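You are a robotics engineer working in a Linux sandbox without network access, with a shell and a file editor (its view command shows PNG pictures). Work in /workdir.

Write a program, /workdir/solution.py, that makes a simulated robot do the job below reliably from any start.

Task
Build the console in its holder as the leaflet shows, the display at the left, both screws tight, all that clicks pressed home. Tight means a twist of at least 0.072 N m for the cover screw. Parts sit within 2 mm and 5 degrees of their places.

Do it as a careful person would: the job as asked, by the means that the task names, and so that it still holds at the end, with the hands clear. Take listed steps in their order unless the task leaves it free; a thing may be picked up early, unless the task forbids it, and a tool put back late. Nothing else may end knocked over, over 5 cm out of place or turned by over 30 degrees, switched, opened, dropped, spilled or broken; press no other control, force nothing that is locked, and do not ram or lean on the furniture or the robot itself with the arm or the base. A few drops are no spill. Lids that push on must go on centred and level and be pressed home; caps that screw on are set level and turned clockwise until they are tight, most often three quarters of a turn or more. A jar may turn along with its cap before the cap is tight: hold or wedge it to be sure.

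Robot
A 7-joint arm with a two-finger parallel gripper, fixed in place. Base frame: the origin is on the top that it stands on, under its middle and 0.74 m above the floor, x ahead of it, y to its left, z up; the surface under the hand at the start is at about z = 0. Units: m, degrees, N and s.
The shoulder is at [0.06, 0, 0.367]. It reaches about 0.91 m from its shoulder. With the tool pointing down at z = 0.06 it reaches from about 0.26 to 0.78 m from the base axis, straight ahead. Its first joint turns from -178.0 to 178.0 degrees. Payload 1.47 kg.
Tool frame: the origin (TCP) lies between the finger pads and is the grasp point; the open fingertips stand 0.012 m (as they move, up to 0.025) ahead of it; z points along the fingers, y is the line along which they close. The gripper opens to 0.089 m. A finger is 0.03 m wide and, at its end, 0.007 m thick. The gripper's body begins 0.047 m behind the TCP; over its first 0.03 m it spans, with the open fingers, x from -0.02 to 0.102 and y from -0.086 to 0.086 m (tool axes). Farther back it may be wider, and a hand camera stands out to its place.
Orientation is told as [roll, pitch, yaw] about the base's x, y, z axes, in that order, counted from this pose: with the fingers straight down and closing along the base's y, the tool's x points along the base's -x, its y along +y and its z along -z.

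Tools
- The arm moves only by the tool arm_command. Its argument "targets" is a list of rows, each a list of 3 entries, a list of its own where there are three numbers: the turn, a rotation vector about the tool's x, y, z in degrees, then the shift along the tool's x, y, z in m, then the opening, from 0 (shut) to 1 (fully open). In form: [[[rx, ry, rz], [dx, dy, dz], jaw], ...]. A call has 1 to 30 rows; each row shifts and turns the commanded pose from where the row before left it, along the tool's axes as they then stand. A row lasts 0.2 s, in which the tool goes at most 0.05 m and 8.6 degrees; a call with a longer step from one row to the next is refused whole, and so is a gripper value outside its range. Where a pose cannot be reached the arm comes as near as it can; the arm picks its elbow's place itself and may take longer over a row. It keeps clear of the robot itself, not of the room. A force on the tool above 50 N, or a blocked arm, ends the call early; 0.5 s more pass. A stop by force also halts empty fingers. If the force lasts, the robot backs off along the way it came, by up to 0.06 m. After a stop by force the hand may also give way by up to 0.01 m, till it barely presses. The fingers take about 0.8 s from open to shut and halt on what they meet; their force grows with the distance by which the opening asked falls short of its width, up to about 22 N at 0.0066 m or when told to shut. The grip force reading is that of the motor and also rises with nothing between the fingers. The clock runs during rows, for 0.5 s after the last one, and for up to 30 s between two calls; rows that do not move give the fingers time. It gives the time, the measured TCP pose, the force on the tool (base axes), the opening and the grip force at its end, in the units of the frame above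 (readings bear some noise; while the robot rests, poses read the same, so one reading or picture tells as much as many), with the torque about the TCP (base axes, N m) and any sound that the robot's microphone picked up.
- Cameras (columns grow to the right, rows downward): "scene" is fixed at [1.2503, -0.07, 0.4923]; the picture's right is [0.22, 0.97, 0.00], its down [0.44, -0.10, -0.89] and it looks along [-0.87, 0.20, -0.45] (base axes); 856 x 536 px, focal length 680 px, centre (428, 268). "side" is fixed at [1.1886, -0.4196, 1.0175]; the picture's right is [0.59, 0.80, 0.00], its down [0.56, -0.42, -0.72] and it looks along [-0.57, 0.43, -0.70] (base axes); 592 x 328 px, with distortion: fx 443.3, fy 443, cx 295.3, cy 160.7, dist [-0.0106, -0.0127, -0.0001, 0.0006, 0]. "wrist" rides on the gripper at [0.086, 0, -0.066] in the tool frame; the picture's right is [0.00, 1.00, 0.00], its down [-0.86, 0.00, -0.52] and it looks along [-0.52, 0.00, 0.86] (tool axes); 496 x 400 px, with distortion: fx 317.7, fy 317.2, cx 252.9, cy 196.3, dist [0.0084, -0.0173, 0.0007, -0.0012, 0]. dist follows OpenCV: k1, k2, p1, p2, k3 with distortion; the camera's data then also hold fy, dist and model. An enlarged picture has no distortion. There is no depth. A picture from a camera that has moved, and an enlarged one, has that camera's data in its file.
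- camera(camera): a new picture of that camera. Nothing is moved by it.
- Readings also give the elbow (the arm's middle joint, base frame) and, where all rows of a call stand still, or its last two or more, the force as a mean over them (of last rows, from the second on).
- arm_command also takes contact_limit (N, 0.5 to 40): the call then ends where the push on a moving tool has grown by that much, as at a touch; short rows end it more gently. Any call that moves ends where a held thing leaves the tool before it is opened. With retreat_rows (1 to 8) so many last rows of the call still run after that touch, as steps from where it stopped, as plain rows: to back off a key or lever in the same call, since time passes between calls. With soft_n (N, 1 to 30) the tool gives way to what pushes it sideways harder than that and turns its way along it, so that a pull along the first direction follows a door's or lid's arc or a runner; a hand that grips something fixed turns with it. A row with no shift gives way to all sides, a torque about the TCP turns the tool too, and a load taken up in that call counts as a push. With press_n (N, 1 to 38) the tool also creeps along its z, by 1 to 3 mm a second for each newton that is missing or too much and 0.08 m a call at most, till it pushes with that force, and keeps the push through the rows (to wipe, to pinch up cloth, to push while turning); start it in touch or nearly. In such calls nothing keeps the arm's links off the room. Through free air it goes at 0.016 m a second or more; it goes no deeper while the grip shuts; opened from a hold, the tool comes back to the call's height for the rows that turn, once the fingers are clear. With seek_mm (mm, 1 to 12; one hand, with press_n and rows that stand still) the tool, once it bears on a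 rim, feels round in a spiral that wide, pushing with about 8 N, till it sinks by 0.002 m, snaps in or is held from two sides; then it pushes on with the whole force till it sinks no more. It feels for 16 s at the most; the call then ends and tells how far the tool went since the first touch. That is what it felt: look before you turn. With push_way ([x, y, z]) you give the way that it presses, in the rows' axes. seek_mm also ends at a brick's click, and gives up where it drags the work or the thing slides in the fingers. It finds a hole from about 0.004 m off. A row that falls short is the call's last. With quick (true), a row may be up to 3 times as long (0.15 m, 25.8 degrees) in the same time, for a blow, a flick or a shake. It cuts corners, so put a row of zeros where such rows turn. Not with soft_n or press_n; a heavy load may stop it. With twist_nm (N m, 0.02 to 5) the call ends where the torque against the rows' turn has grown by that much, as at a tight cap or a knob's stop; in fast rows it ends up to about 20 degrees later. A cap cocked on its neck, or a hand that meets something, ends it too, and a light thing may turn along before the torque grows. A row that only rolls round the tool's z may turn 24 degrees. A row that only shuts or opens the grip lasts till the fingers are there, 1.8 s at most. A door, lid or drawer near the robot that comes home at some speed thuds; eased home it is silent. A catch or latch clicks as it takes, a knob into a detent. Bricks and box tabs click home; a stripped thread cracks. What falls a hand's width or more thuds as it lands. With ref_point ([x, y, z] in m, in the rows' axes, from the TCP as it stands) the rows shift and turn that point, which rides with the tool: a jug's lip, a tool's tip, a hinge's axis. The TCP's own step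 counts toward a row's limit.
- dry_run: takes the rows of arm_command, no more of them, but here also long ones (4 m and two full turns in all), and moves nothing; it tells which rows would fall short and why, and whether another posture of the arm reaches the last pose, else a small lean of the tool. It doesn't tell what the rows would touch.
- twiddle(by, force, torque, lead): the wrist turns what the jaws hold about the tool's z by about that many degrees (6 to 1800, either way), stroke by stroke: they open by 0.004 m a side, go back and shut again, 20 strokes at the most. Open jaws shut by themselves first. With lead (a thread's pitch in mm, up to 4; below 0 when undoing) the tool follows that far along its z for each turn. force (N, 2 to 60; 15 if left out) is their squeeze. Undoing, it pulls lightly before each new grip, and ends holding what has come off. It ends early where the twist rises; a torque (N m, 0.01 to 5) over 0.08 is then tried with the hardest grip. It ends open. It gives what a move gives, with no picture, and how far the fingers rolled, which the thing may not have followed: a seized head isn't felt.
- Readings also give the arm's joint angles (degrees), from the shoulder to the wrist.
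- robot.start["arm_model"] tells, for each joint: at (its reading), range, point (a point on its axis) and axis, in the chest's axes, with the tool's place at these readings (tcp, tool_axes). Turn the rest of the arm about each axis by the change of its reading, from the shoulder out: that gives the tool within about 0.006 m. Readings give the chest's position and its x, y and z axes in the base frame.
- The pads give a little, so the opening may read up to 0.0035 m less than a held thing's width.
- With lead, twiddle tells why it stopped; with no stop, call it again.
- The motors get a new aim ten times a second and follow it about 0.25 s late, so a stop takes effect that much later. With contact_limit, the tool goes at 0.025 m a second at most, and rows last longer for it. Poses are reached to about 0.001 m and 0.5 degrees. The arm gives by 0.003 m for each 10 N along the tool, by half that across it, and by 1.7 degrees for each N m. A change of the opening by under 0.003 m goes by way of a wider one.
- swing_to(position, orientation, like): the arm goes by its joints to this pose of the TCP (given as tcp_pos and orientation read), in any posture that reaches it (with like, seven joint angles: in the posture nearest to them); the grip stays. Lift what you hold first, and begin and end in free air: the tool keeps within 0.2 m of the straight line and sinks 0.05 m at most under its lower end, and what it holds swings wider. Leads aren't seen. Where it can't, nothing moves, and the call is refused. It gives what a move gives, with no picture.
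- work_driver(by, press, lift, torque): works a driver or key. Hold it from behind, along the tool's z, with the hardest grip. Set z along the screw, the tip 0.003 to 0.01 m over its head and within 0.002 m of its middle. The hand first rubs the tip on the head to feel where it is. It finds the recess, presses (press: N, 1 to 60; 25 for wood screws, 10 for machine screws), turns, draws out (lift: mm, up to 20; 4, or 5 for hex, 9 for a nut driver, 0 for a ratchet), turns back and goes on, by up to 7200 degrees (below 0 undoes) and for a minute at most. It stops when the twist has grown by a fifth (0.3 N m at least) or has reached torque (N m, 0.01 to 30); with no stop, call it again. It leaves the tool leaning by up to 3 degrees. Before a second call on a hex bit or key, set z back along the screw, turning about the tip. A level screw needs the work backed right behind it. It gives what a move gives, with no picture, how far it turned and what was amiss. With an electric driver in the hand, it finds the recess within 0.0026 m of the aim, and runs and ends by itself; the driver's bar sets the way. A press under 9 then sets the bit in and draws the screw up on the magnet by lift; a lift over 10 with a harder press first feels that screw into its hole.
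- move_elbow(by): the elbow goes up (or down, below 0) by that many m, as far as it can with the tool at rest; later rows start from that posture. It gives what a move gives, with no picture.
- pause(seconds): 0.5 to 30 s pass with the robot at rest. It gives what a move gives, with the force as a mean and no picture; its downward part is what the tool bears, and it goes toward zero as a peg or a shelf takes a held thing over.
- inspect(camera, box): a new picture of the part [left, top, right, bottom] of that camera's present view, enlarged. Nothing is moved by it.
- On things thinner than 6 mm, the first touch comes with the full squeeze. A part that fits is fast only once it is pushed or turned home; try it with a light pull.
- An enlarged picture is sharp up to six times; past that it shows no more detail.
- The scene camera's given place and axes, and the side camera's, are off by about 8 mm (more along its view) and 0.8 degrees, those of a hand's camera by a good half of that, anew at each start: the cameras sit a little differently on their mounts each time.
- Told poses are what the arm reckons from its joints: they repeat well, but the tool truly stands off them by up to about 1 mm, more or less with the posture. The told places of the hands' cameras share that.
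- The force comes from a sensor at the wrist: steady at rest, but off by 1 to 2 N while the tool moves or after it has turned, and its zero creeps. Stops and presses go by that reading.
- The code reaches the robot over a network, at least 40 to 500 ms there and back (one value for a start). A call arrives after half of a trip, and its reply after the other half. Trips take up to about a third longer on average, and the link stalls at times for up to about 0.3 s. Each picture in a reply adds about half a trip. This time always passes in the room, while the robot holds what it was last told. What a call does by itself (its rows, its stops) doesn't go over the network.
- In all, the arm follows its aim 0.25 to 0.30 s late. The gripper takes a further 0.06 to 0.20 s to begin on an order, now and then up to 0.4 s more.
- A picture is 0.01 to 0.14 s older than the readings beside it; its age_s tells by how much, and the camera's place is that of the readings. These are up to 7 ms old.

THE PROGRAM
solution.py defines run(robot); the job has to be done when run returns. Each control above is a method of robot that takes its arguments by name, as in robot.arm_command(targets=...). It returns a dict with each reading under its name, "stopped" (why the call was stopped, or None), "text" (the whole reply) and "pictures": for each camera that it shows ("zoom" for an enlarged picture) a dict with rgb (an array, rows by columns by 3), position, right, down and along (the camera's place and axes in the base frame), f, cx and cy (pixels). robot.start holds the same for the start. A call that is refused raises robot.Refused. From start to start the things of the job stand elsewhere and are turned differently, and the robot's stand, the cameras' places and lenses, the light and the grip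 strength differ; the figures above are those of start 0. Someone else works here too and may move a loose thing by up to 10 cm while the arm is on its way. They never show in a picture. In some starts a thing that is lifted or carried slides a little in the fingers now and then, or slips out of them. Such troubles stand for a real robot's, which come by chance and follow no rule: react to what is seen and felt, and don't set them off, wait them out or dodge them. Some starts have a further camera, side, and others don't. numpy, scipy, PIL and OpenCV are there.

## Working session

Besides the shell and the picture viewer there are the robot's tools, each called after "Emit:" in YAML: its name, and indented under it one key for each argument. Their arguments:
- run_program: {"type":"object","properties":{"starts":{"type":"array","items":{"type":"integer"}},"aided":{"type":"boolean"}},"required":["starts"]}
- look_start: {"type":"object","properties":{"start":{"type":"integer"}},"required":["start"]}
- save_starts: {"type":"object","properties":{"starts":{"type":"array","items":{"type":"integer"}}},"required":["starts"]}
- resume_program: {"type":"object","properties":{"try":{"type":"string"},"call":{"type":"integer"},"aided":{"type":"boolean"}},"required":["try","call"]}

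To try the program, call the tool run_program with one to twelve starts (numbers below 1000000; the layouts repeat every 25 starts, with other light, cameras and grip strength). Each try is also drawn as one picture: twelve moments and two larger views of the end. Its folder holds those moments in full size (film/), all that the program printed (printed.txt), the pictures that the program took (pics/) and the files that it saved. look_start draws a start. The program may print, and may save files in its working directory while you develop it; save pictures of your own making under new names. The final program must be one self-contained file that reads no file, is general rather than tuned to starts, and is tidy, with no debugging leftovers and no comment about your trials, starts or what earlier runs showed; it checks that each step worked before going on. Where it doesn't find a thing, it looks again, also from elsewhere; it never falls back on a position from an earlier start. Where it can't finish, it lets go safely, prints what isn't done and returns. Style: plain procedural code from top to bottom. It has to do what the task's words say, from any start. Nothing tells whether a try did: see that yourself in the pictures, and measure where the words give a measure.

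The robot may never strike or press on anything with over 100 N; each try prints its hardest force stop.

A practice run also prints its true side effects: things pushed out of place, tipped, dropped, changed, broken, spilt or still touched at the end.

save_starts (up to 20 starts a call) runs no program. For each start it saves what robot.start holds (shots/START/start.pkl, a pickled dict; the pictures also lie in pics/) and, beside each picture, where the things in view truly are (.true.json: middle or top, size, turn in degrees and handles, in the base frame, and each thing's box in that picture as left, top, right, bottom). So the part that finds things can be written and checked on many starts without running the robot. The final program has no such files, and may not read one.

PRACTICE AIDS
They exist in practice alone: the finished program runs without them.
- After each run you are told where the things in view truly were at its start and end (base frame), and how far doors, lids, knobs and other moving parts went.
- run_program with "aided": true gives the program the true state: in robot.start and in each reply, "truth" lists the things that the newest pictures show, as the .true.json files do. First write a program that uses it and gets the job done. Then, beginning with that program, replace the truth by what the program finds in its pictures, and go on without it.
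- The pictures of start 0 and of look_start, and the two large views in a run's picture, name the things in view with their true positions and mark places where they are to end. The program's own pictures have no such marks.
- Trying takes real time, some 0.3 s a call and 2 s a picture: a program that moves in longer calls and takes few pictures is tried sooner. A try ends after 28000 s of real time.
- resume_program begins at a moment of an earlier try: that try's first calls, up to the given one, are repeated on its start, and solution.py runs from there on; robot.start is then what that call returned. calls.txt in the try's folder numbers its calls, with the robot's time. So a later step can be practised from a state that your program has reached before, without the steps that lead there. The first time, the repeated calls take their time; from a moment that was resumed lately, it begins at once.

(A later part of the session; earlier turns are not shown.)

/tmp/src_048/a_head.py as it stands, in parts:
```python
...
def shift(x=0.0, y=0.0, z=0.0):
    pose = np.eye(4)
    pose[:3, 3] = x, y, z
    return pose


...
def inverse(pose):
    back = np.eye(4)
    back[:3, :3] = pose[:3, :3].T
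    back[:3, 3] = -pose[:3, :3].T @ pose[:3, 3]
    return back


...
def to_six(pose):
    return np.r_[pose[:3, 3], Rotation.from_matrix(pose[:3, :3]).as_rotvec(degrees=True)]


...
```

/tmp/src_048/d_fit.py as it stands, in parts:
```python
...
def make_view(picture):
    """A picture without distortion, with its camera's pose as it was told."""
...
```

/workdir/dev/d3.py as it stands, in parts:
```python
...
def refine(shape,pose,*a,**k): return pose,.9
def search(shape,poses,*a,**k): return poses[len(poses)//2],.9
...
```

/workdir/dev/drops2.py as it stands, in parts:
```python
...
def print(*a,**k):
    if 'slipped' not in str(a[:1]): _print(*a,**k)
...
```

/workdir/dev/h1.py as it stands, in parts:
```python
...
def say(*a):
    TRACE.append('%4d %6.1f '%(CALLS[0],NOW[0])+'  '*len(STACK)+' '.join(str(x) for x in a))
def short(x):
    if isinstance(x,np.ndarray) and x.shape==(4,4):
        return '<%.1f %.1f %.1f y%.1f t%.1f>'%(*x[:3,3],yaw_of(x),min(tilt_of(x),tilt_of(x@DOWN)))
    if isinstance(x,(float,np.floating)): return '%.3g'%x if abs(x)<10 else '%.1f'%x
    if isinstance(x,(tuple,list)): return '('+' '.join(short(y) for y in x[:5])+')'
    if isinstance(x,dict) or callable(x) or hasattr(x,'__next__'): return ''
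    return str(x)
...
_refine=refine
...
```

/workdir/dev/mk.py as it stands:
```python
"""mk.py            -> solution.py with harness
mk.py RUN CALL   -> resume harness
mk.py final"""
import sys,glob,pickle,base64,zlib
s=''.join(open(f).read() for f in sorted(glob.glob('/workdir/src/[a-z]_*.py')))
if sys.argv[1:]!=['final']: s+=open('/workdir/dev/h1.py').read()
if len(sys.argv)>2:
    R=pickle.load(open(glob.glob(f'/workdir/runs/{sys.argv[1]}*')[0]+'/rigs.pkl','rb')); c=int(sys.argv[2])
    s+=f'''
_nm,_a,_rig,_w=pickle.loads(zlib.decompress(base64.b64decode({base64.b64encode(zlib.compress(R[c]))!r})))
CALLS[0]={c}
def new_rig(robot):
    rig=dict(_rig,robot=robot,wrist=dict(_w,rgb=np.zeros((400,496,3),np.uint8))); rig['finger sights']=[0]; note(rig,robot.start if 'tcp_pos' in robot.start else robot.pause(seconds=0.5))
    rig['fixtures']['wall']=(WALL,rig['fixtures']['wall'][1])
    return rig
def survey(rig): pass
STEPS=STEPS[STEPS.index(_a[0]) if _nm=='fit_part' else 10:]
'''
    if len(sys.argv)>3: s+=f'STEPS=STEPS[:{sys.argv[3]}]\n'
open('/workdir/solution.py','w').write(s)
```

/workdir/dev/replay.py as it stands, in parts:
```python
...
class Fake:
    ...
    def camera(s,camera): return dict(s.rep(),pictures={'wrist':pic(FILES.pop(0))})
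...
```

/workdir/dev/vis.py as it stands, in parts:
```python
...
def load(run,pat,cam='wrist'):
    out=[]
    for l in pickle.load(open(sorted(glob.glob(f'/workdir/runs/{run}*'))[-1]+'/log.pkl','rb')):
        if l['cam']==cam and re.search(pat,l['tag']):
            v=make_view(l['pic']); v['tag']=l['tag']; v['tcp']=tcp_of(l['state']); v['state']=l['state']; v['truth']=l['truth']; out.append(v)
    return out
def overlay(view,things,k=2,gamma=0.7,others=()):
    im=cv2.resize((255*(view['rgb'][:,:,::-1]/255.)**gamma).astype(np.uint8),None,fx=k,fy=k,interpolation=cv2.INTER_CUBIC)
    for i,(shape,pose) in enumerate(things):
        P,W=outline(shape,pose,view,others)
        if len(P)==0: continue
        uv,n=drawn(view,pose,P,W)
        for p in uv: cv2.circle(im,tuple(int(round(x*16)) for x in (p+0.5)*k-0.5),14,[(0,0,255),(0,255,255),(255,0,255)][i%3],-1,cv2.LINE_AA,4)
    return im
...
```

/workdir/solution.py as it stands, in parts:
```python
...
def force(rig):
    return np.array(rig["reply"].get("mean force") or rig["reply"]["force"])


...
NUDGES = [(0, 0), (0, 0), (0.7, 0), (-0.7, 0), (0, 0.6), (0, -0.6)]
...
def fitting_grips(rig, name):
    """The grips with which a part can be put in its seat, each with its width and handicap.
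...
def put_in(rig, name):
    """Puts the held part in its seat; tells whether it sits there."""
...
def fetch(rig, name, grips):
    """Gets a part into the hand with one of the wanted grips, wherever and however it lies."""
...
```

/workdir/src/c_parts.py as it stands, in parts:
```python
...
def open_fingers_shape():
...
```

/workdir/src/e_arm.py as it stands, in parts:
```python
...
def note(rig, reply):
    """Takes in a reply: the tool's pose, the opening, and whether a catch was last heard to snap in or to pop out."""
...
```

```bash
cd /workdir && cat > dev/cal.py <<'EOF'
import sys,json,glob,pickle,os; sys.argv=['x']
exec(open('/workdir/dev/v2.py').read())
np.set_printoptions(precision=2,suppress=True,linewidth=200)
def pic(f): return dict(json.load(open(f[:-4]+'.json')),rgb=cv2.imread(f)[:,:,::-1].copy())
st=pickle.load(open('/workdir/shots/0/start.pkl','rb')); r0={}; note(r0,st); M0=inverse(r0['tool'])@make_view(st['pictures']['wrist'])['told']
def finger_views(run):
    F=sorted(glob.glob(f'/workdir/runs/{run}/pics/*_zoom.png'),key=lambda f:int(f.split('/')[-1].split('_')[0]))[:2]
    V=[make_view(pic(f)) for f in F]; tool=V[0]['told']@inverse(M0)
    return [dict(v,tool=tool) for v in V],tool
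EOF
cat > /tmp/c.py <<'EOF'
exec(open('/workdir/dev/cal.py').read())
views,tool=finger_views('059_start225'); shape=open_fingers_shape(); camera=views[0]['pose']; R=[]
for view in views:
    for depth in range(-27,28,3):
        pose=search(shape,[shift(*camera[:3,2]*depth)@tool],[view],(16,16,0),camera)[0]
        for reach in (1.5,.8): pose,share=refine(shape,pose,views,(9,9,9,.7,.7,.7),camera,reach,expected=tool)
        R.append((share,pose))
R.sort(key=lambda r:-r[0])
for s,p in R[:12]: print(round(s,3),to_six(inverse(M0)@inverse(p)@camera))
cv2.imwrite('/workdir/view/m1.jpg',np.hstack([overlay(v,[(shape,R[0][1])],2,.7) for v in views]))
EOF
export OMP_NUM_THREADS=1 OPENBLAS_NUM_THREADS=1; python /tmp/c.py; grep -h "refine holder\|travel  <4[67][0-9].* 60" runs/0[45]*_start{0,100,125}/trace.txt 2>/dev/null | cut -c1-120 | head -12
```

```text
0.994 [3.15 1.17 8.44 0.27 0.27 0.11]
0.994 [3.15 1.17 8.44 0.27 0.27 0.11]
0.68 [ 9.42  2.   15.08  0.04 -1.18  0.65]
0.677 [-1.55  0.79 15.66 -0.42  0.79 -0.44]
0.661 [1.67 0.98 6.49 0.37 0.53 0.06]
0.661 [-4.87  2.14 24.05 -0.33  0.45 -0.14]
0.645 [ 7.21 -2.08  4.26 -0.64 -0.65 -0.59]
0.64 [ 6.71  1.29 12.11 -0.01 -0.57  0.48]
0.628 [12.7   2.8  18.71  0.07 -2.    0.87]
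0.625 [-0.18 -0.7  12.16 -0.87  0.91 -0.87]
0.611 [ 12.82 -12.45 -17.47  -0.73   0.56  -0.44]
0.609 [-1.83 -0.55  2.99  0.02  1.28  0.14]
  43   23.7   refine holder [3] 0.98 [-0.23, 0.09, -0.66, 0.0, 0.0, 0.0]
  43   23.7   refine holder [4] 0.87 [0.25, -0.13, -0.88, 0.0, -0.0, -0.04]
  43   23.7   refine holder [5] 0.87 [-0.26, 0.07, -0.79, -0.01, 0.0, 0.05]
  46   30.1   refine holder [6] 0.96 [-0.08, -0.06, 0.38, -0.11, -0.15, 0.0]
  49   33.0   refine holder [7] 0.98 [-0.15, -0.07, -0.37, -0.26, -0.09, 0.04]
  52   36.6   refine holder [8] 1.00 [0.08, 0.01, 0.35, 0.08, -0.03, 0.0]
  55   39.9   refine holder [9] 0.87 [-0.25, 0.11, 0.13, 0.02, -0.0, 0.01]
  65   72.7     travel  <469.5 98.9 60.7 y-0.2 t0.3> -> True
  69   78.9       refine holder [13] 0.96 [-0.0, -0.24, 0.0, -0.0, -0.0, -0.0]
  43   24.2   refine holder [3] 0.98 [0.33, -0.16, -0.52, -0.0, -0.0, 0.02]
  43   24.2   refine holder [4] 0.89 [-0.11, -0.69, -1.82, -0.0, 0.0, 0.06]
  43   24.2   refine holder [5] 0.88 [0.26, -0.15, -0.27, 0.01, -0.0, 0.02]
```

View /workdir/view/m1.jpg

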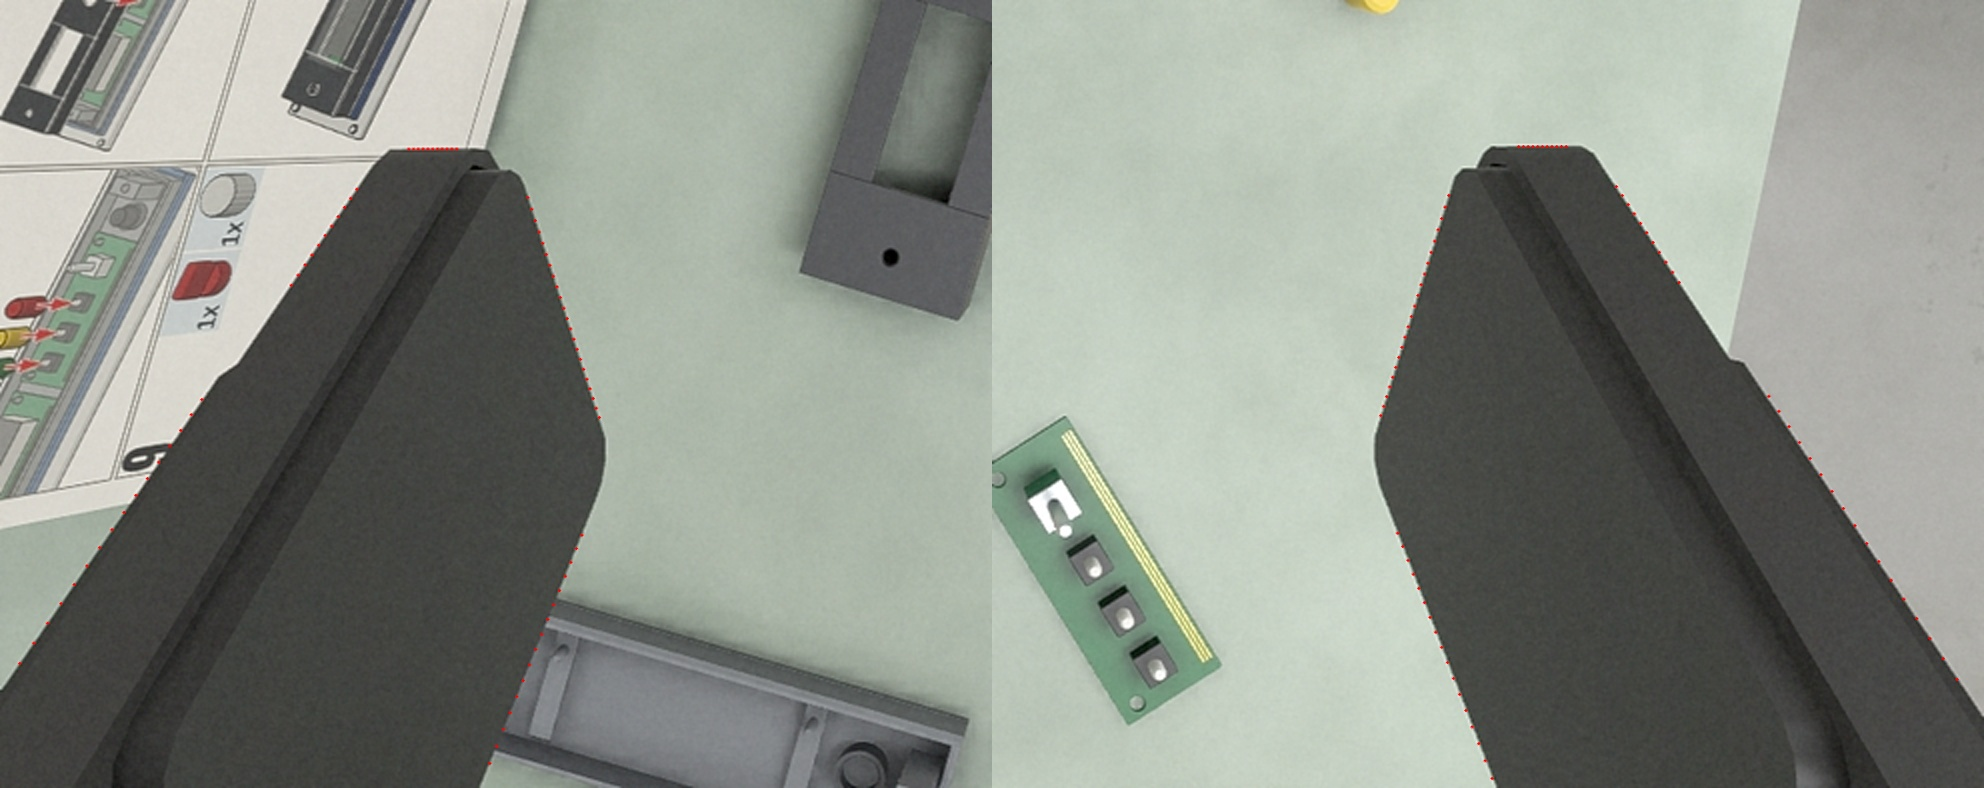

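```bash
cd /workdir && python dev/mk.py && cat >> solution.py <<'EOF'

_pm=polish_mount
def polish_mount(rig,sights,holder):
    for v,s,p in sights[:5]: say('sight',short(p),short(v['tool']))
    h=_pm(rig,sights,holder); say('holder',short(h))
    for v,s,p in sights[:5]:
        r=_refine(s,h,[dict(v,pose=v['tool']@rig['mount'])],(2,2,2,.01,.01,.01),reach=2); say('alone',short(r[0]),round(r[1],2))
    return h
_mv=move
def move(rig,*a,**k):
    r=_mv(rig,*a,**k)
    if 'push' in STACK: say('step',short(rig['tool']),force(rig),rig['reply']['wrist_torque'])
    return r
def _run(robot):
    rig=new_rig(robot); survey(rig); del NUDGES[2:]
    fetch(rig,'shell',fitting_grips(rig,'shell')); globals()['put_aside']=lambda rig:None; print(put_in(rig,'shell'))
    raise SystemExit
EOF
```

```text
(no output)
```

Emit:
run_program:
  starts: [225]

```text
start 225: the program ran to its end; ended at 106 s after 84 calls; force stops 0; side effects: none; picture: runs/060_start225/film.png
truly, at the start (base frame, m): console shell middle [0.235, 0.291, 0.013], turned -93.0 degrees; display board middle [0.158, 0.011, 0.008], turned 71.0 degrees; key board middle [0.357, -0.049, 0.017], turned 45.0 degrees; console cover middle [0.538, 0.21, 0.013], turned -4.0 degrees; green button middle [0.707, 0.077, 0.011], turned -99.0 degrees; yellow button middle [0.581, -0.098, 0.011], turned 97.0 degrees; red button middle [0.587, 0.298, 0.011], turned 78.0 degrees; cover screw middle [0.798, 0.135, 0.017], turned 0.0 degrees; cover screw middle [0.72, 0.155, 0.009], turned -165.0 degrees; beeper middle [0.442, 0.045, 0.008], turned -129.0 degrees; display window middle [0.066, 0.275, 0.005], turned -83.0 degrees; speed knob middle [0.763, 0.082, 0.008], turned 44.0 degrees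; safety tag middle [0.583, 0.006, 0.012], turned 49.0 degrees; console leaflet middle [0.516, 0.465, 0.133], turned -2.0 degrees; cross screwdriver middle [0.754, 0.289, 0.015], turned 178.0 degrees
truly, at the end (base frame, m): console shell middle [0.47, 0.1, 0.021], turned 0.0 degrees; display board middle [0.158, 0.011, 0.008], turned 71.0 degrees; key board middle [0.357, -0.049, 0.017], turned 45.0 degrees; console cover middle [0.538, 0.21, 0.013], turned -4.0 degrees; green button middle [0.707, 0.077, 0.011], turned -99.0 degrees; yellow button middle [0.581, -0.098, 0.011], turned 97.0 degrees; red button middle [0.587, 0.298, 0.011], turned 78.0 degrees; cover screw middle [0.798, 0.135, 0.017], turned 0.0 degrees; cover screw middle [0.72, 0.155, 0.009], turned -165.0 degrees; beeper middle [0.442, 0.045, 0.008], turned -129.0 degrees; display window middle [0.066, 0.275, 0.005], turned -83.0 degrees; speed knob middle [0.763, 0.082, 0.008], turned 44.0 degrees; safety tag middle [0.583, 0.006, 0.012], turned 49.0 degrees; console leaflet middle [0.516, 0.465, 0.133], turned -2.0 degrees; cross screwdriver middle [0.754, 0.289, 0.015], turned 178.0 degrees
True
```

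```bash
cd /workdir && cp old/final_058.py solution.py; ls runs/060_start225; cut -c1-170 runs/060_start225/trace.txt | grep -v "spotted\|panorama" | head -80
```

```text
calls.txt
film
film.png
pics
printed.txt
solution.pycut: runs/060_start225/trace.txt: No such file or directory
```

Emit:
save_starts:
  starts: [225]

```text
shots/225: start.pkl, pics/000_scene.true.json, pics/000_wrist.true.json, pics/000_side.true.json
```

```bash
cd /workdir && export OMP_NUM_THREADS=1 OPENBLAS_NUM_THREADS=1; (python dev/replay.py 060_start225 44 >/dev/null &) ; python dev/replay.py 059_start225 47 > /dev/null; sleep 2; for r in 059 060; do echo == $r; cut -c1-150 runs/replay_${r}_start225/trace.txt | grep -v "spotted\|panorama\|standing\|check_grip  \|offer\|fetch" | sed -n 4,44p; done; tail -16 runs/060_start225/calls.txt | tr '\n' ';'
```

```text
== 059
   5    0.0     travel  <537.4 126.2 477.8 y14.8 t33.0> -> True
   9    0.0   holder_bearing -> 14.0
   9    0.0   travel  <539.1 119.7 477.8 y14.0 t33.0> -> True
  11    0.0   calibrate_mount  -> None
  23    0.0   travel  <386.0 350.0 484.7 y47.0 t24.0> -> True
  35    0.0   travel  <512.3 -155.5 484.7 y-19.0 t24.0> -> True
  47    0.0   refine holder [4] 0.97 [0.35, 0.03, -0.48, 0.0, -0.0, -0.05]
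  47    0.0   refine holder [5] 0.98 [-0.3, 0.18, -0.13, -0.01, 0.0, 0.03]
  47    0.0   refine holder [6] 1.00 [0.31, 0.03, -0.5, 0.01, -0.0, 0.01]
  47    0.0   find_leaflet <465.7 101.4 7.5 y0.4 t0.0> (  ) -> (<509.7 371.5 -1.7 y-1.8 t0.2> 0.778)
  47    0.0   travel  <335.7 100.5 85.5 y0.4 t0.0> -> True
  50    0.0   refine holder [7] 0.97 [-0.03, 0.49, 0.07, 0.48, -0.13, 0.18]
  50    0.0   travel  <545.7 102.0 85.5 y0.4 t0.0> -> True
  53    0.0   refine holder [8] 0.99 [0.02, -0.36, 0.18, 0.3, -0.07, 0.1]
  53    0.0   travel  <595.7 102.3 85.5 y70.4 t0.0> -> True
  56    0.0   refine holder [9] 1.00 [0.26, 0.7, 1.88, 0.66, 0.22, -0.01]
  56    0.0   travel  <322.3 62.8 85.5 y70.4 t0.0> -> True
  59    0.0   refine holder [10] 0.96 [-0.01, 0.34, -0.04, 0.29, 0.19, 0.15]
  59    0.0   sight <465.7 101.4 7.5 y0.4 t0.0> <508.2 -157.3 484.6 y-19.9 t23.9>
  59    0.0   sight <467.3 105.5 8.2 y0.6 t0.5> <336.1 97.7 84.6 y0.2 t0.4>
  59    0.0   sight <467.4 104.2 8.0 y0.5 t0.3> <546.1 98.9 84.3 y0.1 t0.5>
  59    0.0   sight <467.2 101.7 9.0 y0.4 t0.7> <595.6 97.0 83.6 y70.0 t0.3>
  59    0.0   sight <466.1 103.0 7.5 y0.5 t0.4> <322.1 58.1 84.1 y70.2 t0.4>
  59    0.0   sight <539.0 116.4 485.9 y13.1 t32.8> <537.9 116.2 477.1 y13.2 t33.0>
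  59    0.0   sight <539.0 116.4 485.9 y13.1 t32.8> <537.9 116.2 477.1 y13.2 t33.0>
  59    0.0   mount before [-0.24, 1.68, 8.69, 0.16, 0.11, -0.08]
  59    0.0   mount after [1.32, 1.21, 7.97, 0.09, -0.22, 0.47] <468.2 103.3 9.4 y0.1 t0.0>
  59    0.0   unknown: []
  59    0.0 survey -> None
  59    0.0 fit_part  shell
  59    0.0     take  shell <232.3 294.2 0.0 y-93.0 t0.0> <0.0 -0.0 30.1 y-0.0 t0.0> 52
  60    0.0       approach  shell <232.3 294.2 0.0 y-93.0 t0.0> <0.0 -0.0 30.1 y-0.0 t0.0>
  60    0.0         travel  <235.4 354.1 100.1 y-93.0 t0.0> <232.3 294.2 30.1 y-93.0 t0.0> -> True
  63    0.0         close_fit shell <232.3 294.2 0.0 y-93.0 t0.0> ()[11] -> (<234.5 294.6 0.5 y-92.9 t0.0> 0.934)
  65    0.0         close_fit shell <234.5 294.6 0.5 y-92.9 t0.0> ( )[11, 12] -> (<234.0 294.6 0.8 y-93.0 t0.1> 0.86)
  65    0.0       approach -> <234.0 294.6 0.8 y-93.0 t0.1>
  69    0.0       refine shell [13] 0.95 [-0.44, -0.12, 0.0, -0.0, 0.32, -0.3]
  69    0.0     take -> True F[0 0 0] w52.0
  69    0.0   put_in  shell
  69    0.0     travel  <468.5 104.0 61.3 y0.7 t0.4> -> True
  73    0.0         refine shell [14] 0.96 [0.04, 0.11, 0.12, -0.08, 0.15, 0.0]
== 060
   5    0.0     travel  <537.4 126.2 477.8 y14.8 t33.0> -> True
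   9    0.0   holder_bearing -> 14.0
   9    0.0   travel  <539.1 119.6 477.8 y14.0 t33.0> -> True
  11    0.0   calibrate_mount  -> None
  23    0.0   travel  <386.1 349.9 484.7 y47.0 t24.0> -> True
  35    0.0   travel  <512.3 -155.5 484.7 y-19.0 t24.0> -> True
  47    0.0   refine holder [4] 0.98 [0.37, -0.08, -0.35, 0.0, -0.0, 0.0]
  47    0.0   refine holder [5] 0.98 [-0.39, 0.25, -0.02, -0.01, 0.0, -0.0]
  47    0.0   refine holder [6] 0.99 [0.28, 0.24, -0.97, 0.01, -0.0, -0.0]
  47    0.0   find_leaflet <465.8 101.0 7.0 y0.4 t0.0> (  ) -> (<509.8 371.4 -1.8 y-1.8 t0.2> 0.785)
  47    0.0   travel  <335.8 100.2 85.0 y0.4 t0.0> -> True
  50    0.0   refine holder [7] 0.96 [-0.18, 0.41, 0.34, 0.43, -0.12, 0.21]
  50    0.0   travel  <545.8 101.5 85.0 y0.4 t0.0> -> True
  53    0.0   refine holder [8] 0.99 [-0.05, -0.43, -0.15, 0.22, -0.06, 0.16]
  53    0.0   travel  <595.8 101.9 85.0 y70.4 t0.0> -> True
  56    0.0   refine holder [9] 1.00 [0.27, 0.27, 1.28, 0.63, 0.2, 0.05]
  56    0.0   travel  <322.3 62.5 85.0 y70.4 t0.0> -> True
  59    0.0   refine holder [10] 0.95 [-0.11, 0.61, 0.09, 0.25, 0.15, 0.19]
  59    0.0   sight <465.8 101.0 7.0 y0.4 t0.0> <508.4 -157.6 484.0 y-19.6 t23.8>
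  59    0.0   sight <467.2 105.4 8.3 y0.6 t0.5> <336.3 97.8 84.2 y0.4 t0.4>
  59    0.0   sight <467.4 104.1 7.9 y0.5 t0.2> <546.1 99.0 83.7 y0.3 t0.5>
  59    0.0   sight <467.3 101.3 9.1 y0.4 t0.7> <595.4 97.4 84.4 y70.3 t0.3>
  59    0.0   sight <466.5 102.9 7.5 y0.6 t0.3> <322.3 58.6 84.4 y70.5 t0.3>
  59    0.0   sight <538.6 117.0 486.3 y13.5 t32.9> <537.5 116.8 477.4 y13.7 t33.1>
  59    0.0   sight <538.6 117.0 486.3 y13.5 t32.9> <537.5 116.8 477.4 y13.7 t33.1>
  59    0.0   mount before [-0.29, 1.68, 8.69, 0.15, 0.13, -0.08]
  59    0.0   mount after [1.4, 1.15, 7.88, 0.08, -0.27, 0.45] <468.4 103.2 9.8 y0.1 t0.0>
  59    0.0   unknown: []
  59    0.0 survey -> None
  59    0.0 fit_part  shell
  59    0.0     take  shell <231.9 294.5 0.0 y-93.0 t0.0> <0.0 -0.0 30.1 y-0.0 t0.0> 52
  60    0.0       approach  shell <231.9 294.5 0.0 y-93.0 t0.0> <0.0 -0.0 30.1 y-0.0 t0.0>
  60    0.0         travel  <235.0 354.4 100.1 y-93.0 t0.0> <231.9 294.5 30.1 y-93.0 t0.0> -> True
  63    0.0         close_fit shell <231.9 294.5 0.0 y-93.0 t0.0> ()[11] -> (<234.3 294.4 0.4 y-92.9 t0.0> 0.92)
  65    0.0         close_fit shell <234.3 294.4 0.4 y-92.9 t0.0> ( )[11, 12] -> (<234.0 294.4 0.5 y-93.0 t0.0> 0.89)
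  65    0.0       approach -> <234.0 294.4 0.5 y-93.0 t0.0>
  69    0.0       refine shell [13] 0.71 [-0.08, -0.03, 0.0, -0.09, 0.42, -0.15]
  69    0.0     take -> True F[0 0 0] w52.0
  69    0.0   put_in  shell
  69    0.0     travel  <468.1 103.6 62.0 y0.4 t0.4> -> True
  73    0.0         refine shell [14] 0.97 [0.09, -0.17, 0.17, -0.01, 0.19, -0.5]
69 86.8 s inspect;70 88.2 s arm_command;71 91.7 s swing_to;72 93.0 s arm_command;73 93.1 s inspect;74 94.3 s arm_command;75 96.5 s arm_command;76 97.5 s arm_command;77 98.6 s arm_command;78 99.6 s arm_command;79 100.9 s arm_command;80 102.6 s arm_command;81 104.1 s arm_command;82 104.2 s inspect;83 105.8 s arm_command;84 105.9 s inspect;
```

```bash
cd /workdir && grep -v "raise SystemExit" runs/060_start225/solution.py > solution.py && tail -3 solution.py
```

```text
def _run(robot):
    rig=new_rig(robot); survey(rig); del NUDGES[2:]
    fetch(rig,'shell',fitting_grips(rig,'shell')); globals()['put_aside']=lambda rig:None; print(put_in(rig,'shell'))
```

Emit:
run_program:
  starts: [225]

```text
start 225: the program ran to its end; ended at 109 s after 86 calls; force stops 0; side effects: none; picture: runs/062_start225/film.png
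truly, at the start (base frame, m): console shell middle [0.235, 0.291, 0.013], turned -93.0 degrees; display board middle [0.158, 0.011, 0.008], turned 71.0 degrees; key board middle [0.357, -0.049, 0.017], turned 45.0 degrees; console cover middle [0.538, 0.21, 0.013], turned -4.0 degrees; green button middle [0.707, 0.077, 0.011], turned -99.0 degrees; yellow button middle [0.581, -0.098, 0.011], turned 97.0 degrees; red button middle [0.587, 0.298, 0.011], turned 78.0 degrees; cover screw middle [0.798, 0.135, 0.017], turned 0.0 degrees; cover screw middle [0.72, 0.155, 0.009], turned -165.0 degrees; beeper middle [0.442, 0.045, 0.008], turned -129.0 degrees; display window middle [0.066, 0.275, 0.005], turned -83.0 degrees; speed knob middle [0.763, 0.082, 0.008], turned 44.0 degrees; safety tag middle [0.583, 0.006, 0.012], turned 49.0 degrees; console leaflet middle [0.516, 0.465, 0.133], turned -2.0 degrees; cross screwdriver middle [0.754, 0.289, 0.015], turned 178.0 degrees
truly, at the end (base frame, m): console shell middle [0.47, 0.1, 0.021], turned 0.0 degrees; display board middle [0.158, 0.011, 0.008], turned 71.0 degrees; key board middle [0.357, -0.049, 0.017], turned 45.0 degrees; console cover middle [0.538, 0.21, 0.013], turned -4.0 degrees; green button middle [0.707, 0.077, 0.011], turned -99.0 degrees; yellow button middle [0.581, -0.098, 0.011], turned 97.0 degrees; red button middle [0.587, 0.298, 0.011], turned 78.0 degrees; cover screw middle [0.798, 0.135, 0.017], turned 0.0 degrees; cover screw middle [0.72, 0.155, 0.009], turned -165.0 degrees; beeper middle [0.442, 0.045, 0.008], turned -129.0 degrees; display window middle [0.066, 0.275, 0.005], turned -83.0 degrees; speed knob middle [0.763, 0.082, 0.008], turned 44.0 degrees; safety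 tag middle [0.583, 0.006, 0.012], turned 49.0 degrees; console leaflet middle [0.516, 0.465, 0.133], turned -2.0 degrees; cross screwdriver middle [0.754, 0.289, 0.015], turned 178.0 degrees
True
calls 86 time 109 cpu 31 odd 0
```

```bash
cd /workdir && cp old/final_058.py solution.py; cut -c1-170 runs/061_start225/trace.txt | grep -v "spotted\|panorama" | head -90
```

```text
cut: runs/061_start225/trace.txt: No such file or directory
```

```bash
cd /workdir && cmp solution.py old/final_058.py && echo same; cat runs/062_start225/trace.txt | cut -c1-220 | head -80; grep -n "proud" solution.py
```

```text
same
   0    0.0 survey 
   1    1.1   holder_bearing 
   1    1.1     travel  <168.0 -481.9 477.8 y-77.4 t33.0> -> True
   5    7.8     travel  <537.4 126.2 477.8 y14.8 t33.0> -> True
   9   14.1   holder_bearing -> 13.4
   9   14.1   travel  <540.4 114.5 477.8 y13.4 t33.0> -> True
  11   16.3   calibrate_mount  -> None
  23   16.3   panorama 4
  23   16.3   travel  <389.8 346.4 484.7 y46.4 t24.0> -> True
  35   25.7   panorama 5
  35   25.7   travel  <510.6 -160.4 484.7 y-19.6 t24.0> -> True
  47   33.4   panorama 6
  47   33.4   refine holder [4] 0.99 [0.33, -0.12, -0.52, -0.0, -0.0, 0.02]
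  47   33.4   refine holder [5] 0.93 [-0.43, 1.11, 1.67, -0.01, 0.0, -0.04]
  47   33.4   refine holder [6] 0.99 [0.13, 0.72, -2.02, 0.0, -0.0, 0.04]
  47   33.4   find_leaflet <468.2 95.8 6.0 y0.3 t0.0> (  ) -> (<514.4 367.9 -4.1 y-1.8 t0.3> 0.711)
  47   33.4   travel  <338.2 95.0 84.0 y0.3 t0.0> -> True
  50   41.0   refine holder [7] 0.65 [-0.13, 0.26, 0.31, 0.3, -0.24, 0.18]
  50   41.0   travel  <548.2 96.2 84.0 y0.3 t0.0> -> True
  53   44.1   refine holder [8] 0.82 [0.15, 0.04, 0.58, 0.37, -0.4, 0.16]
  53   44.1   travel  <598.2 96.5 84.0 y70.3 t0.0> -> True
  56   47.8   refine holder [9] 1.00 [0.21, 0.13, 0.76, 0.51, -0.02, 0.09]
  56   47.8   travel  <324.7 57.3 84.0 y70.3 t0.0> -> True
  59   51.1   refine holder [10] 0.79 [-0.14, 0.27, -0.1, 0.97, 0.07, 0.13]
  59   51.1   sight <468.2 95.8 6.0 y0.3 t0.0> <510.6 -160.8 484.6 y-19.4 t24.0>
  59   51.1   sight <469.4 99.3 7.3 y0.5 t0.4> <338.5 95.2 84.2 y0.3 t0.2>
  59   51.1   sight <469.7 100.7 4.8 y0.5 t0.5> <548.0 96.2 83.8 y0.2 t0.1>
  59   51.1   sight <470.4 100.8 8.4 y0.4 t0.5> <598.0 96.4 84.0 y70.2 t0.1>
  59   51.1   sight <468.9 100.0 3.7 y0.5 t1.0> <324.8 57.6 84.3 y70.3 t0.2>
  59   51.1   holder <469.7 100.3 7.0 y0.5 t0.0>
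  59   51.1   alone <470.2 99.9 8.0 y0.4 t0.0> 0.98
  59   51.1   alone <469.5 99.6 7.0 y0.5 t0.0> 0.57
  59   51.1   alone <470.0 101.2 8.0 y0.5 t0.0> 0.93
  59   51.1   alone <470.1 100.4 7.7 y0.5 t0.0> 0.97
  59   51.1   alone <468.7 99.7 3.0 y0.5 t0.0> 0.75
  59   51.1   spotted cover <537.6 211.7 -0.0 y-3.5 t0.0>
  59   51.1   spotted shell <235.5 291.6 -0.0 y-92.6 t0.0>
  59   51.1   spotted driver <751.6 291.8 0.0 y177.7 t0.0>
  59   51.1   spotted screw block <816.1 137.6 -0.0 y0.3 t0.0>
  59   51.1   spotted display board <159.6 9.4 -0.0 y71.2 t0.0>
  59   51.1   spotted key board <357.8 -50.1 -0.0 y45.3 t0.0>
  59   51.1   spotted safety tag <583.8 6.2 -0.0 y52.7 t0.0>
  59   51.1   spotted red button <587.3 299.4 -0.0 y0.0 t0.0>
  59   51.1   spotted yellow button <581.6 -97.5 -0.0 y0.0 t0.0>
  59   51.1   spotted green button <708.9 78.9 -0.0 y0.0 t0.0>
  59   51.1   spotted knob <764.8 83.6 -0.0 y0.0 t0.0>
  59   51.1   spotted beeper <444.1 45.5 -0.0 y-0.0 t0.0>
  59   51.1   spotted left screw <719.7 157.9 -0.0 y0.0 t0.0>
  59   51.1   spotted right screw <797.8 136.7 8.0 y0.3 t0.0>
  59   51.1   spotted window <67.0 275.9 -0.0 y97.3 t0.0>
  59   51.1   unknown: []
  59   51.1 survey -> None
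  59   51.1 fetch  shell ((<0.0 -0.0 30.1 y-0.0 t0.0> 52 0.000852))
  59   51.1   take  shell <235.5 291.6 -0.0 y-92.6 t0.0> <0.0 -0.0 30.1 y-0.0 t0.0> 52
  60   73.5     approach  shell <235.5 291.6 -0.0 y-92.6 t0.0> <0.0 -0.0 30.1 y-0.0 t0.0>
  60   73.5       travel  <238.2 351.5 100.1 y-92.6 t0.0> <235.5 291.6 30.1 y-92.6 t0.0> -> True
  63   79.6       close_fit shell <235.5 291.6 -0.0 y-92.6 t0.0> ()[11] -> (<235.4 292.3 -0.5 y-92.6 t0.0> 0.936)
  65   81.9       close_fit shell <235.4 292.3 -0.5 y-92.6 t0.0> ( )[11, 12] -> (<234.3 292.4 -0.4 y-92.6 t0.0> 0.775)
  65   81.9       standing_form  shell <234.3 292.4 -0.4 y-92.6 t0.0> ( ) -> shell
  65   81.9     approach -> <234.3 292.4 -0.4 y-92.6 t0.0>
  69   88.0     refine shell [13] 0.96 [-0.41, -0.16, 0.01, 0.03, 0.2, -0.13]
  69   88.0   take -> True F[-0.2  0.   0.4] w52.0
  69   88.0 fetch -> None
  69   88.0 put_in  shell
  69   88.0   travel  <469.9 100.6 59.3 y0.6 t0.3> -> True
  72   94.2   offer  shell (0 0)
  73   94.2     check_grip  
  73   94.2       refine shell [14] 0.97 [0.02, 0.13, 0.12, 0.1, 0.08, -0.03]
  73   94.2     check_grip -> None [  -0.3   -0.    30.2 -179.7   -0.2   -0.5]
  73   94.2     refine holder [14] 0.00 [0.0, 0.0, 0.0, 0.0, 0.0, 0.0]
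  74   95.5     push  <469.8 100.5 32.2 y0.6 t0.5> 12
  75   97.5       step <469.6 100.8 42.4 y0.4 t0.6> [ 0.3  0.9 -0.8] [-0.01, 0.12, -0.11]
  76   98.6       step <469.7 101.5 40.4 y0.3 t0.4> [ 0.5  2.6 -0.5] [0.04, 0.12, -0.33]
  77   99.8       step <470.1 101.4 38.0 y0.4 t0.4> [-0.3  1.   0.1] [0.06, -0.24, -0.09]
  78  100.8       step <469.9 101.5 37.9 y0.5 t0.5> [-0.2  2.2  2.9] [0.06, 0.11, -0.21]
  79  101.9       step <469.8 101.5 37.8 y0.5 t0.6> [0.7 1.3 5.4] [0.11, -0.15, -0.26]
  80  102.9       step <469.9 101.6 37.8 y0.5 t0.6> [-2.3  0.2 11.6] [0.11, -0.17, -0.18]
  81  104.2       step <469.9 101.6 37.9 y0.6 t0.6> [0.3 1.2 0.7] [0.08, -0.02, -0.21]
  81  104.2     push -> 37.8 F[0.3 1.2 0.7] w52.0
  81  104.2   offer -> 0.612
1749:    """Lines the held part up over its seat and pushes it in. Gives how far it then stands proud."""
1776:    play, proud = (2.6, 4.5) if FITTING[name][3] or name in SCREWS else (2.0, 1.8)
1786:    return share > least and level and length(offset[:2]) < play and -2.5 < offset[2] < proud
1804:        proud = offer(rig, name, nudge)
1805:        if rig["snapped"] or proud < (2.5 if clicks or name in SCREWS else 1.0):
1806:            release(rig, shift(z=0 if clicks else proud) @ seat_of(rig, name), 5)
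```

```bash
cd /workdir && sed -n 1700,1860p solution.py
```

```text
def base_of(rig, name):
    """What a part goes onto. Once the cover is screwed to the shell, the two go into the holder as one."""
    return "holder" if name == "cover" and any(rig["strokes"].values()) else FITTING[name][0]


def seat_of(rig, name):
    base = base_of(rig, name)
    if base == "holder":
        return rig["holder"] @ shift(*PARTS[name]["seat"])
    return rig["poses"][base] @ shift(*np.subtract(PARTS[name]["seat"], PARTS[base]["seat"]))


def fitting_grips(rig, name):
    """The grips with which a part can be put in its seat, each with its width and handicap.

    They are upright, but for those on a screw: that needs no push, and would not stand safely if it were set down.
    """
    place, _, width, height = PARTS[name]["grips"][0]
    seat, grips = seat_of(rig, name), []
    for yaw in (0, 180):
        grip = grip_pose(place + FITTING[name][4], yaw, width, height)
        if roll_of(seat @ grip) < 165 and gaps_to([(STAND, np.eye(4))], HAND_BODY, [seat @ grip])[0] > 15:
            grips.append((grip, width, (roll_of(seat @ grip) / 140) ** 3))
    manners = [(height - 0.5, lean) for lean in LEANS[1:]] + [(height + 1.8, -17, False)]
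    for manner in manners if name in SCREWS else ():
        options = [(shift(z=1.5) @ seat, grip_pose(0, yaw, width, *manner), width, 0) for yaw in range(0, 360, 15)]
        grips += [(grip, width, 0.3) for _, grip, _ in islice(workable(rig, name, options), 1)]
    return grips


def built_shapes(rig, *skipped):
    parts = [(PARTS[name]["shape"], rig["poses"][name]) for name in rig["built"] if name not in skipped]
    return [(HOLDER, rig["holder"])] + parts


def measure_built(rig, name, view, near, hiders=()):
    """Measures the holder or a fitted part anew, as the hand camera sees it from here."""
    places, shape = (rig, HOLDER) if name == "holder" else (rig["poses"], PARTS[name]["shape"])
    others = built_shapes(rig, name)[name == "holder":] + list(hiders)
    pose, share = refine(shape, places[name], [view], (0.7, 0.7, 0.01, 0.01, 0.01, 0.05), near, 1.0, others)
    if 0 < share < 0.8:
        moved = search(shape, [places[name]], [view], (3, 3, 0), near, others, grain=0.3)[0]
        moved, better = refine(shape, moved, [view], (0.7, 0.7, 0.01, 0.01, 0.01, 0.05), near, 0.7, others)
        pose, share = (moved, better) if better > share + 0.08 else (pose, share)
    if share > FITS:
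        places[name] = pose


def offer(rig, name, nudge):
    """Lines the held part up over its seat and pushes it in. Gives how far it then stands proud."""
    height, wanted = FITTING[name][1:3]
    size, seat = PARTS[name]["size"], seat_of(rig, name)
    view = look(rig, np.r_[corners(size, seat, 12), corners(size, shift(z=height) @ seat, 3)])
    check_grip(rig, view)
    measure_built(rig, base_of(rig, name), view, seat, [(PARTS[name]["shape"], rig["tool"] @ rig["held"])])
    goal = seat_of(rig, name) @ shift(*nudge) @ inverse(rig["held"])
    move(rig, [shift(z=height - 4) @ goal], settle=1)
    return push(rig, shift(z=-5) @ goal, wanted) - goal[2, 3]


def press_home(rig, name):
    """Presses on a part's top with the shut fingers; tells whether it is home."""
    top = seat_of(rig, name) @ shift(z=PARTS[name]["size"][2] + tip_reach(0))
    goal = min((top @ turn(z=yaw) @ DOWN for yaw in (90, -90)), key=roll_of)
    set_fingers(rig, 0)
    if not travel(rig, shift(z=12) @ goal):
        return False
    reached = push(rig, shift(z=-5) @ goal, 22)
    move(rig, [shift(z=STAND_OFF) @ goal], step=15.0)
    return rig["snapped"] or abs(reached - goal[2, 3]) < 1.0


def sits_level(rig, name, views, least):
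    """Measures a part in these views; tells whether so much of its outline shows it level in its seat."""
    seat, (shape, size, period) = seat_of(rig, name), (PARTS[name][key] for key in ("shape", "size", "period"))
    swivel, top = 1 if period else 0.01, shift(z=size[2])
    play, proud = (2.6, 4.5) if FITTING[name][3] or name in SCREWS else (2.0, 1.8)
    guesses = [search(shape, [shift(z=lift) @ seat], views, (2.5, 2.5, 0.7), seat, grain=0.3)[0]
               for lift in (-0.7, 0.7, 2, 3.5)]
    pose, share = max((refine(shape, guess, views, (1, 1, 2, 0.01, 0.01, swivel)) for guess in guesses + [seat]),
                      key=lambda fit: fit[1])
    askew, better = refine(shape, pose, views, (1, 1, 2, 3, 3, swivel), pose @ top, 2.0)
    if better > share + 0.08:
        pose, share = askew, better
    rig["poses"][name], offset = pose, ((pose - seat) @ top)[:3, 3]
    level = np.ptp(corners(size, pose)[::2, 2]) < 2.2
    return share > least and level and length(offset[:2]) < play and -2.5 < offset[2] < proud


def looks_seated(rig, name, least):
    """Looks at the part under the hand from two sides; tells whether it is in its seat."""
    views = [close_view(rig, name, seat_of(rig, name), 8)]
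    for aside in asides(rig, rig["aim"])[:1]:
        move(rig, [aside])
        views.append(close_view(rig, name, seat_of(rig, name), 8))
    return sits_level(rig, name, views, least) and standing_form(rig, name, rig["poses"][name], views) == name


def put_in(rig, name):
    """Puts the held part in its seat; tells whether it sits there."""
    _, height, _, clicks, _ = FITTING[name]
    if not carry(rig, shift(z=height) @ seat_of(rig, name)):
        return False
    for nudge in NUDGES:
        proud = offer(rig, name, nudge)
        if rig["snapped"] or proud < (2.5 if clicks or name in SCREWS else 1.0):
            release(rig, shift(z=0 if clicks else proud) @ seat_of(rig, name), 5)
            return rig["snapped"] or (press_home(rig, name) if clicks else looks_seated(rig, name, FITS - 0.1))
        above = shift(z=height) @ seat_of(rig, name) @ inverse(rig["held"])
        move(rig, [above], step=8.0)
        if not still_held(rig):
            return False
        swing(rig, above)
    put_aside(rig)
    return False


def put_aside(rig):
    """Sets the held part down on a free spot of the table."""
    name, pose = rig["holding"], rig["tool"] @ rig["held"]
    goals = [spot @ turn(z=yaw_of(pose) - bearing_of(pose)) for spot in free_spots(rig, name, pose)]
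    goals = [goal for goal in goals if gaps_to(obstacles(rig, name)[1:], part_points(name), [goal]).min() > 10]
    options = [(goal, inverse(rig["held"]), rig["width"], 0.1 * rank) for rank, goal in enumerate(goals[:20])]
    set_down(rig, next(workable(rig, name, options), [rig["poses"][name]])[0])


def try_to_take(rig, name, grips, limit=np.inf):
    """Takes a part with one of the wanted grips; tells whether it did.

    If the part lies too far or too close for them, it is only moved to a free spot.
    """
    options = ways_to_take(name, rig["poses"][name], grips)
    option = next(workable(rig, name, options, EASY if grips[0][0] is FROM_BEHIND else limit), None)
    if option is None:
        relocate(rig, name, grips)
    return option is not None and take(rig, name, *option)


def stand_up(rig, name):
    """Takes a toppled part with its foot sticking out, and sets it down on the foot's rim so that it rocks upright.

    A part that stands on its head is laid on its side in the same way.
    """
    long, wide, _ = PARTS[name]["size"]
    grip = upright(2 - long / 2, 0, 4.9, 180) @ DOWN @ turn(y=-8) @ shift(16, 0, -tip_reach(wide))
    options = [(spot @ turn(z=yaw) @ turn(y=-74) @ shift(long / 2), grip, wide, 0.02 * rank)
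               for rank, spot in enumerate(free_spots(rig, name, rig["poses"][name])[:40]) for yaw in (80, -80, 55, -55, 0)]
    for goal, _, _ in islice(workable(rig, name, options, EASY + 0.6), 1):
        if try_to_take(rig, name, [(grip, wide, 0)]) and set_down(rig, goal):
            forget(rig, name)


def laying_way(name, place, grip):
    """For a face-down part held by its end: its pose standing on the other end a little past upright, and the poses
    of the hand that lay it down from there onto this place while it swivels between the fingers.
    """
    long, _, high = PARTS[name]["size"]
    hinge, flat = shift(long / 2 - 13, 0, (high + 15) / 2), 180 - np.degrees(15 / (long - 13))
    angles = np.linspace(PAST_UPRIGHT, flat, 14)
    poses = [place @ shift(long / 2) @ turn(y=-angle) @ shift(long / 2, 0, -high) for angle in angles]
    swivelled = angles - np.interp(angles, (PAST_UPRIGHT + 20, flat), (PAST_UPRIGHT, LEANS[-1]))
```

```bash
cd /workdir && ls runs | tail -30; cat runs/059_start225/calls.txt 2>/dev/null | sed -n 60,130p | cut -c1-200; cat runs/059_start225/printed.txt
```

```text
059_start231
060_start225
062_start225
fake_0
fake_1
fake_10
fake_11
fake_12
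fake_13
fake_14
fake_15
fake_16
fake_17
fake_18
fake_19
fake_2
fake_20
fake_21
fake_22
fake_23
fake_24
fake_3
fake_4
fake_5
fake_6
fake_7
fake_8
fake_9
replay_059_start225
replay_060_start225
60 68.6 s arm_command
61 73.7 s swing_to
62 74.8 s arm_command
63 74.9 s inspect
64 77.0 s arm_command
65 77.1 s inspect
66 78.7 s arm_command
67 81.3 s arm_command
68 83.3 s arm_command
69 83.4 s inspect
70 84.9 s arm_command
71 88.5 s swing_to
72 89.7 s arm_command
73 89.8 s inspect
74 91.0 s arm_command
75 93.1 s arm_command
76 94.2 s arm_command
77 95.2 s arm_command
78 96.3 s arm_command
79 97.3 s arm_command
80 98.5 s arm_command
81 100.2 s arm_command
82 101.0 s swing_to
83 101.2 s inspect
84 102.3 s arm_command
85 104.2 s arm_command
86 105.3 s arm_command
87 106.5 s arm_command
88 107.5 s arm_command
89 108.6 s arm_command
90 109.7 s arm_command
91 110.7 s arm_command
92 112.0 s arm_command
93 113.6 s arm_command
94 114.5 s swing_to
95 114.6 s inspect
96 115.7 s arm_command
97 117.6 s arm_command
98 118.7 s arm_command
99 119.7 s arm_command
100 120.8 s arm_command
101 121.8 s arm_command
102 122.9 s arm_command
103 123.9 s arm_command
104 125.2 s arm_command
105 126.8 s arm_command
106 127.7 s swing_to
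107 127.8 s inspect
108 128.9 s arm_command
109 131.1 s arm_command
110 132.2 s arm_command
111 133.2 s arm_command
112 134.2 s arm_command
113 135.3 s arm_command
114 136.5 s arm_command
115 138.2 s arm_command
116 139.0 s swing_to
117 139.2 s inspect
118 140.3 s arm_command
119 142.5 s arm_command
120 143.5 s arm_command
121 144.6 s arm_command
122 145.6 s arm_command
123 146.7 s arm_command
124 148.1 s arm_command
125 149.7 s arm_command
126 150.6 s swing_to
127 150.7 s inspect
128 151.9 s arm_command
129 153.8 s arm_command
130 154.9 s arm_command
Stopped because the shell would not go into its seat. Not done: shell, display board, key board, beeper, green button, yellow button, red button, cover, left screw, right screw, tightening the screws, window, knob, safety tag.
```

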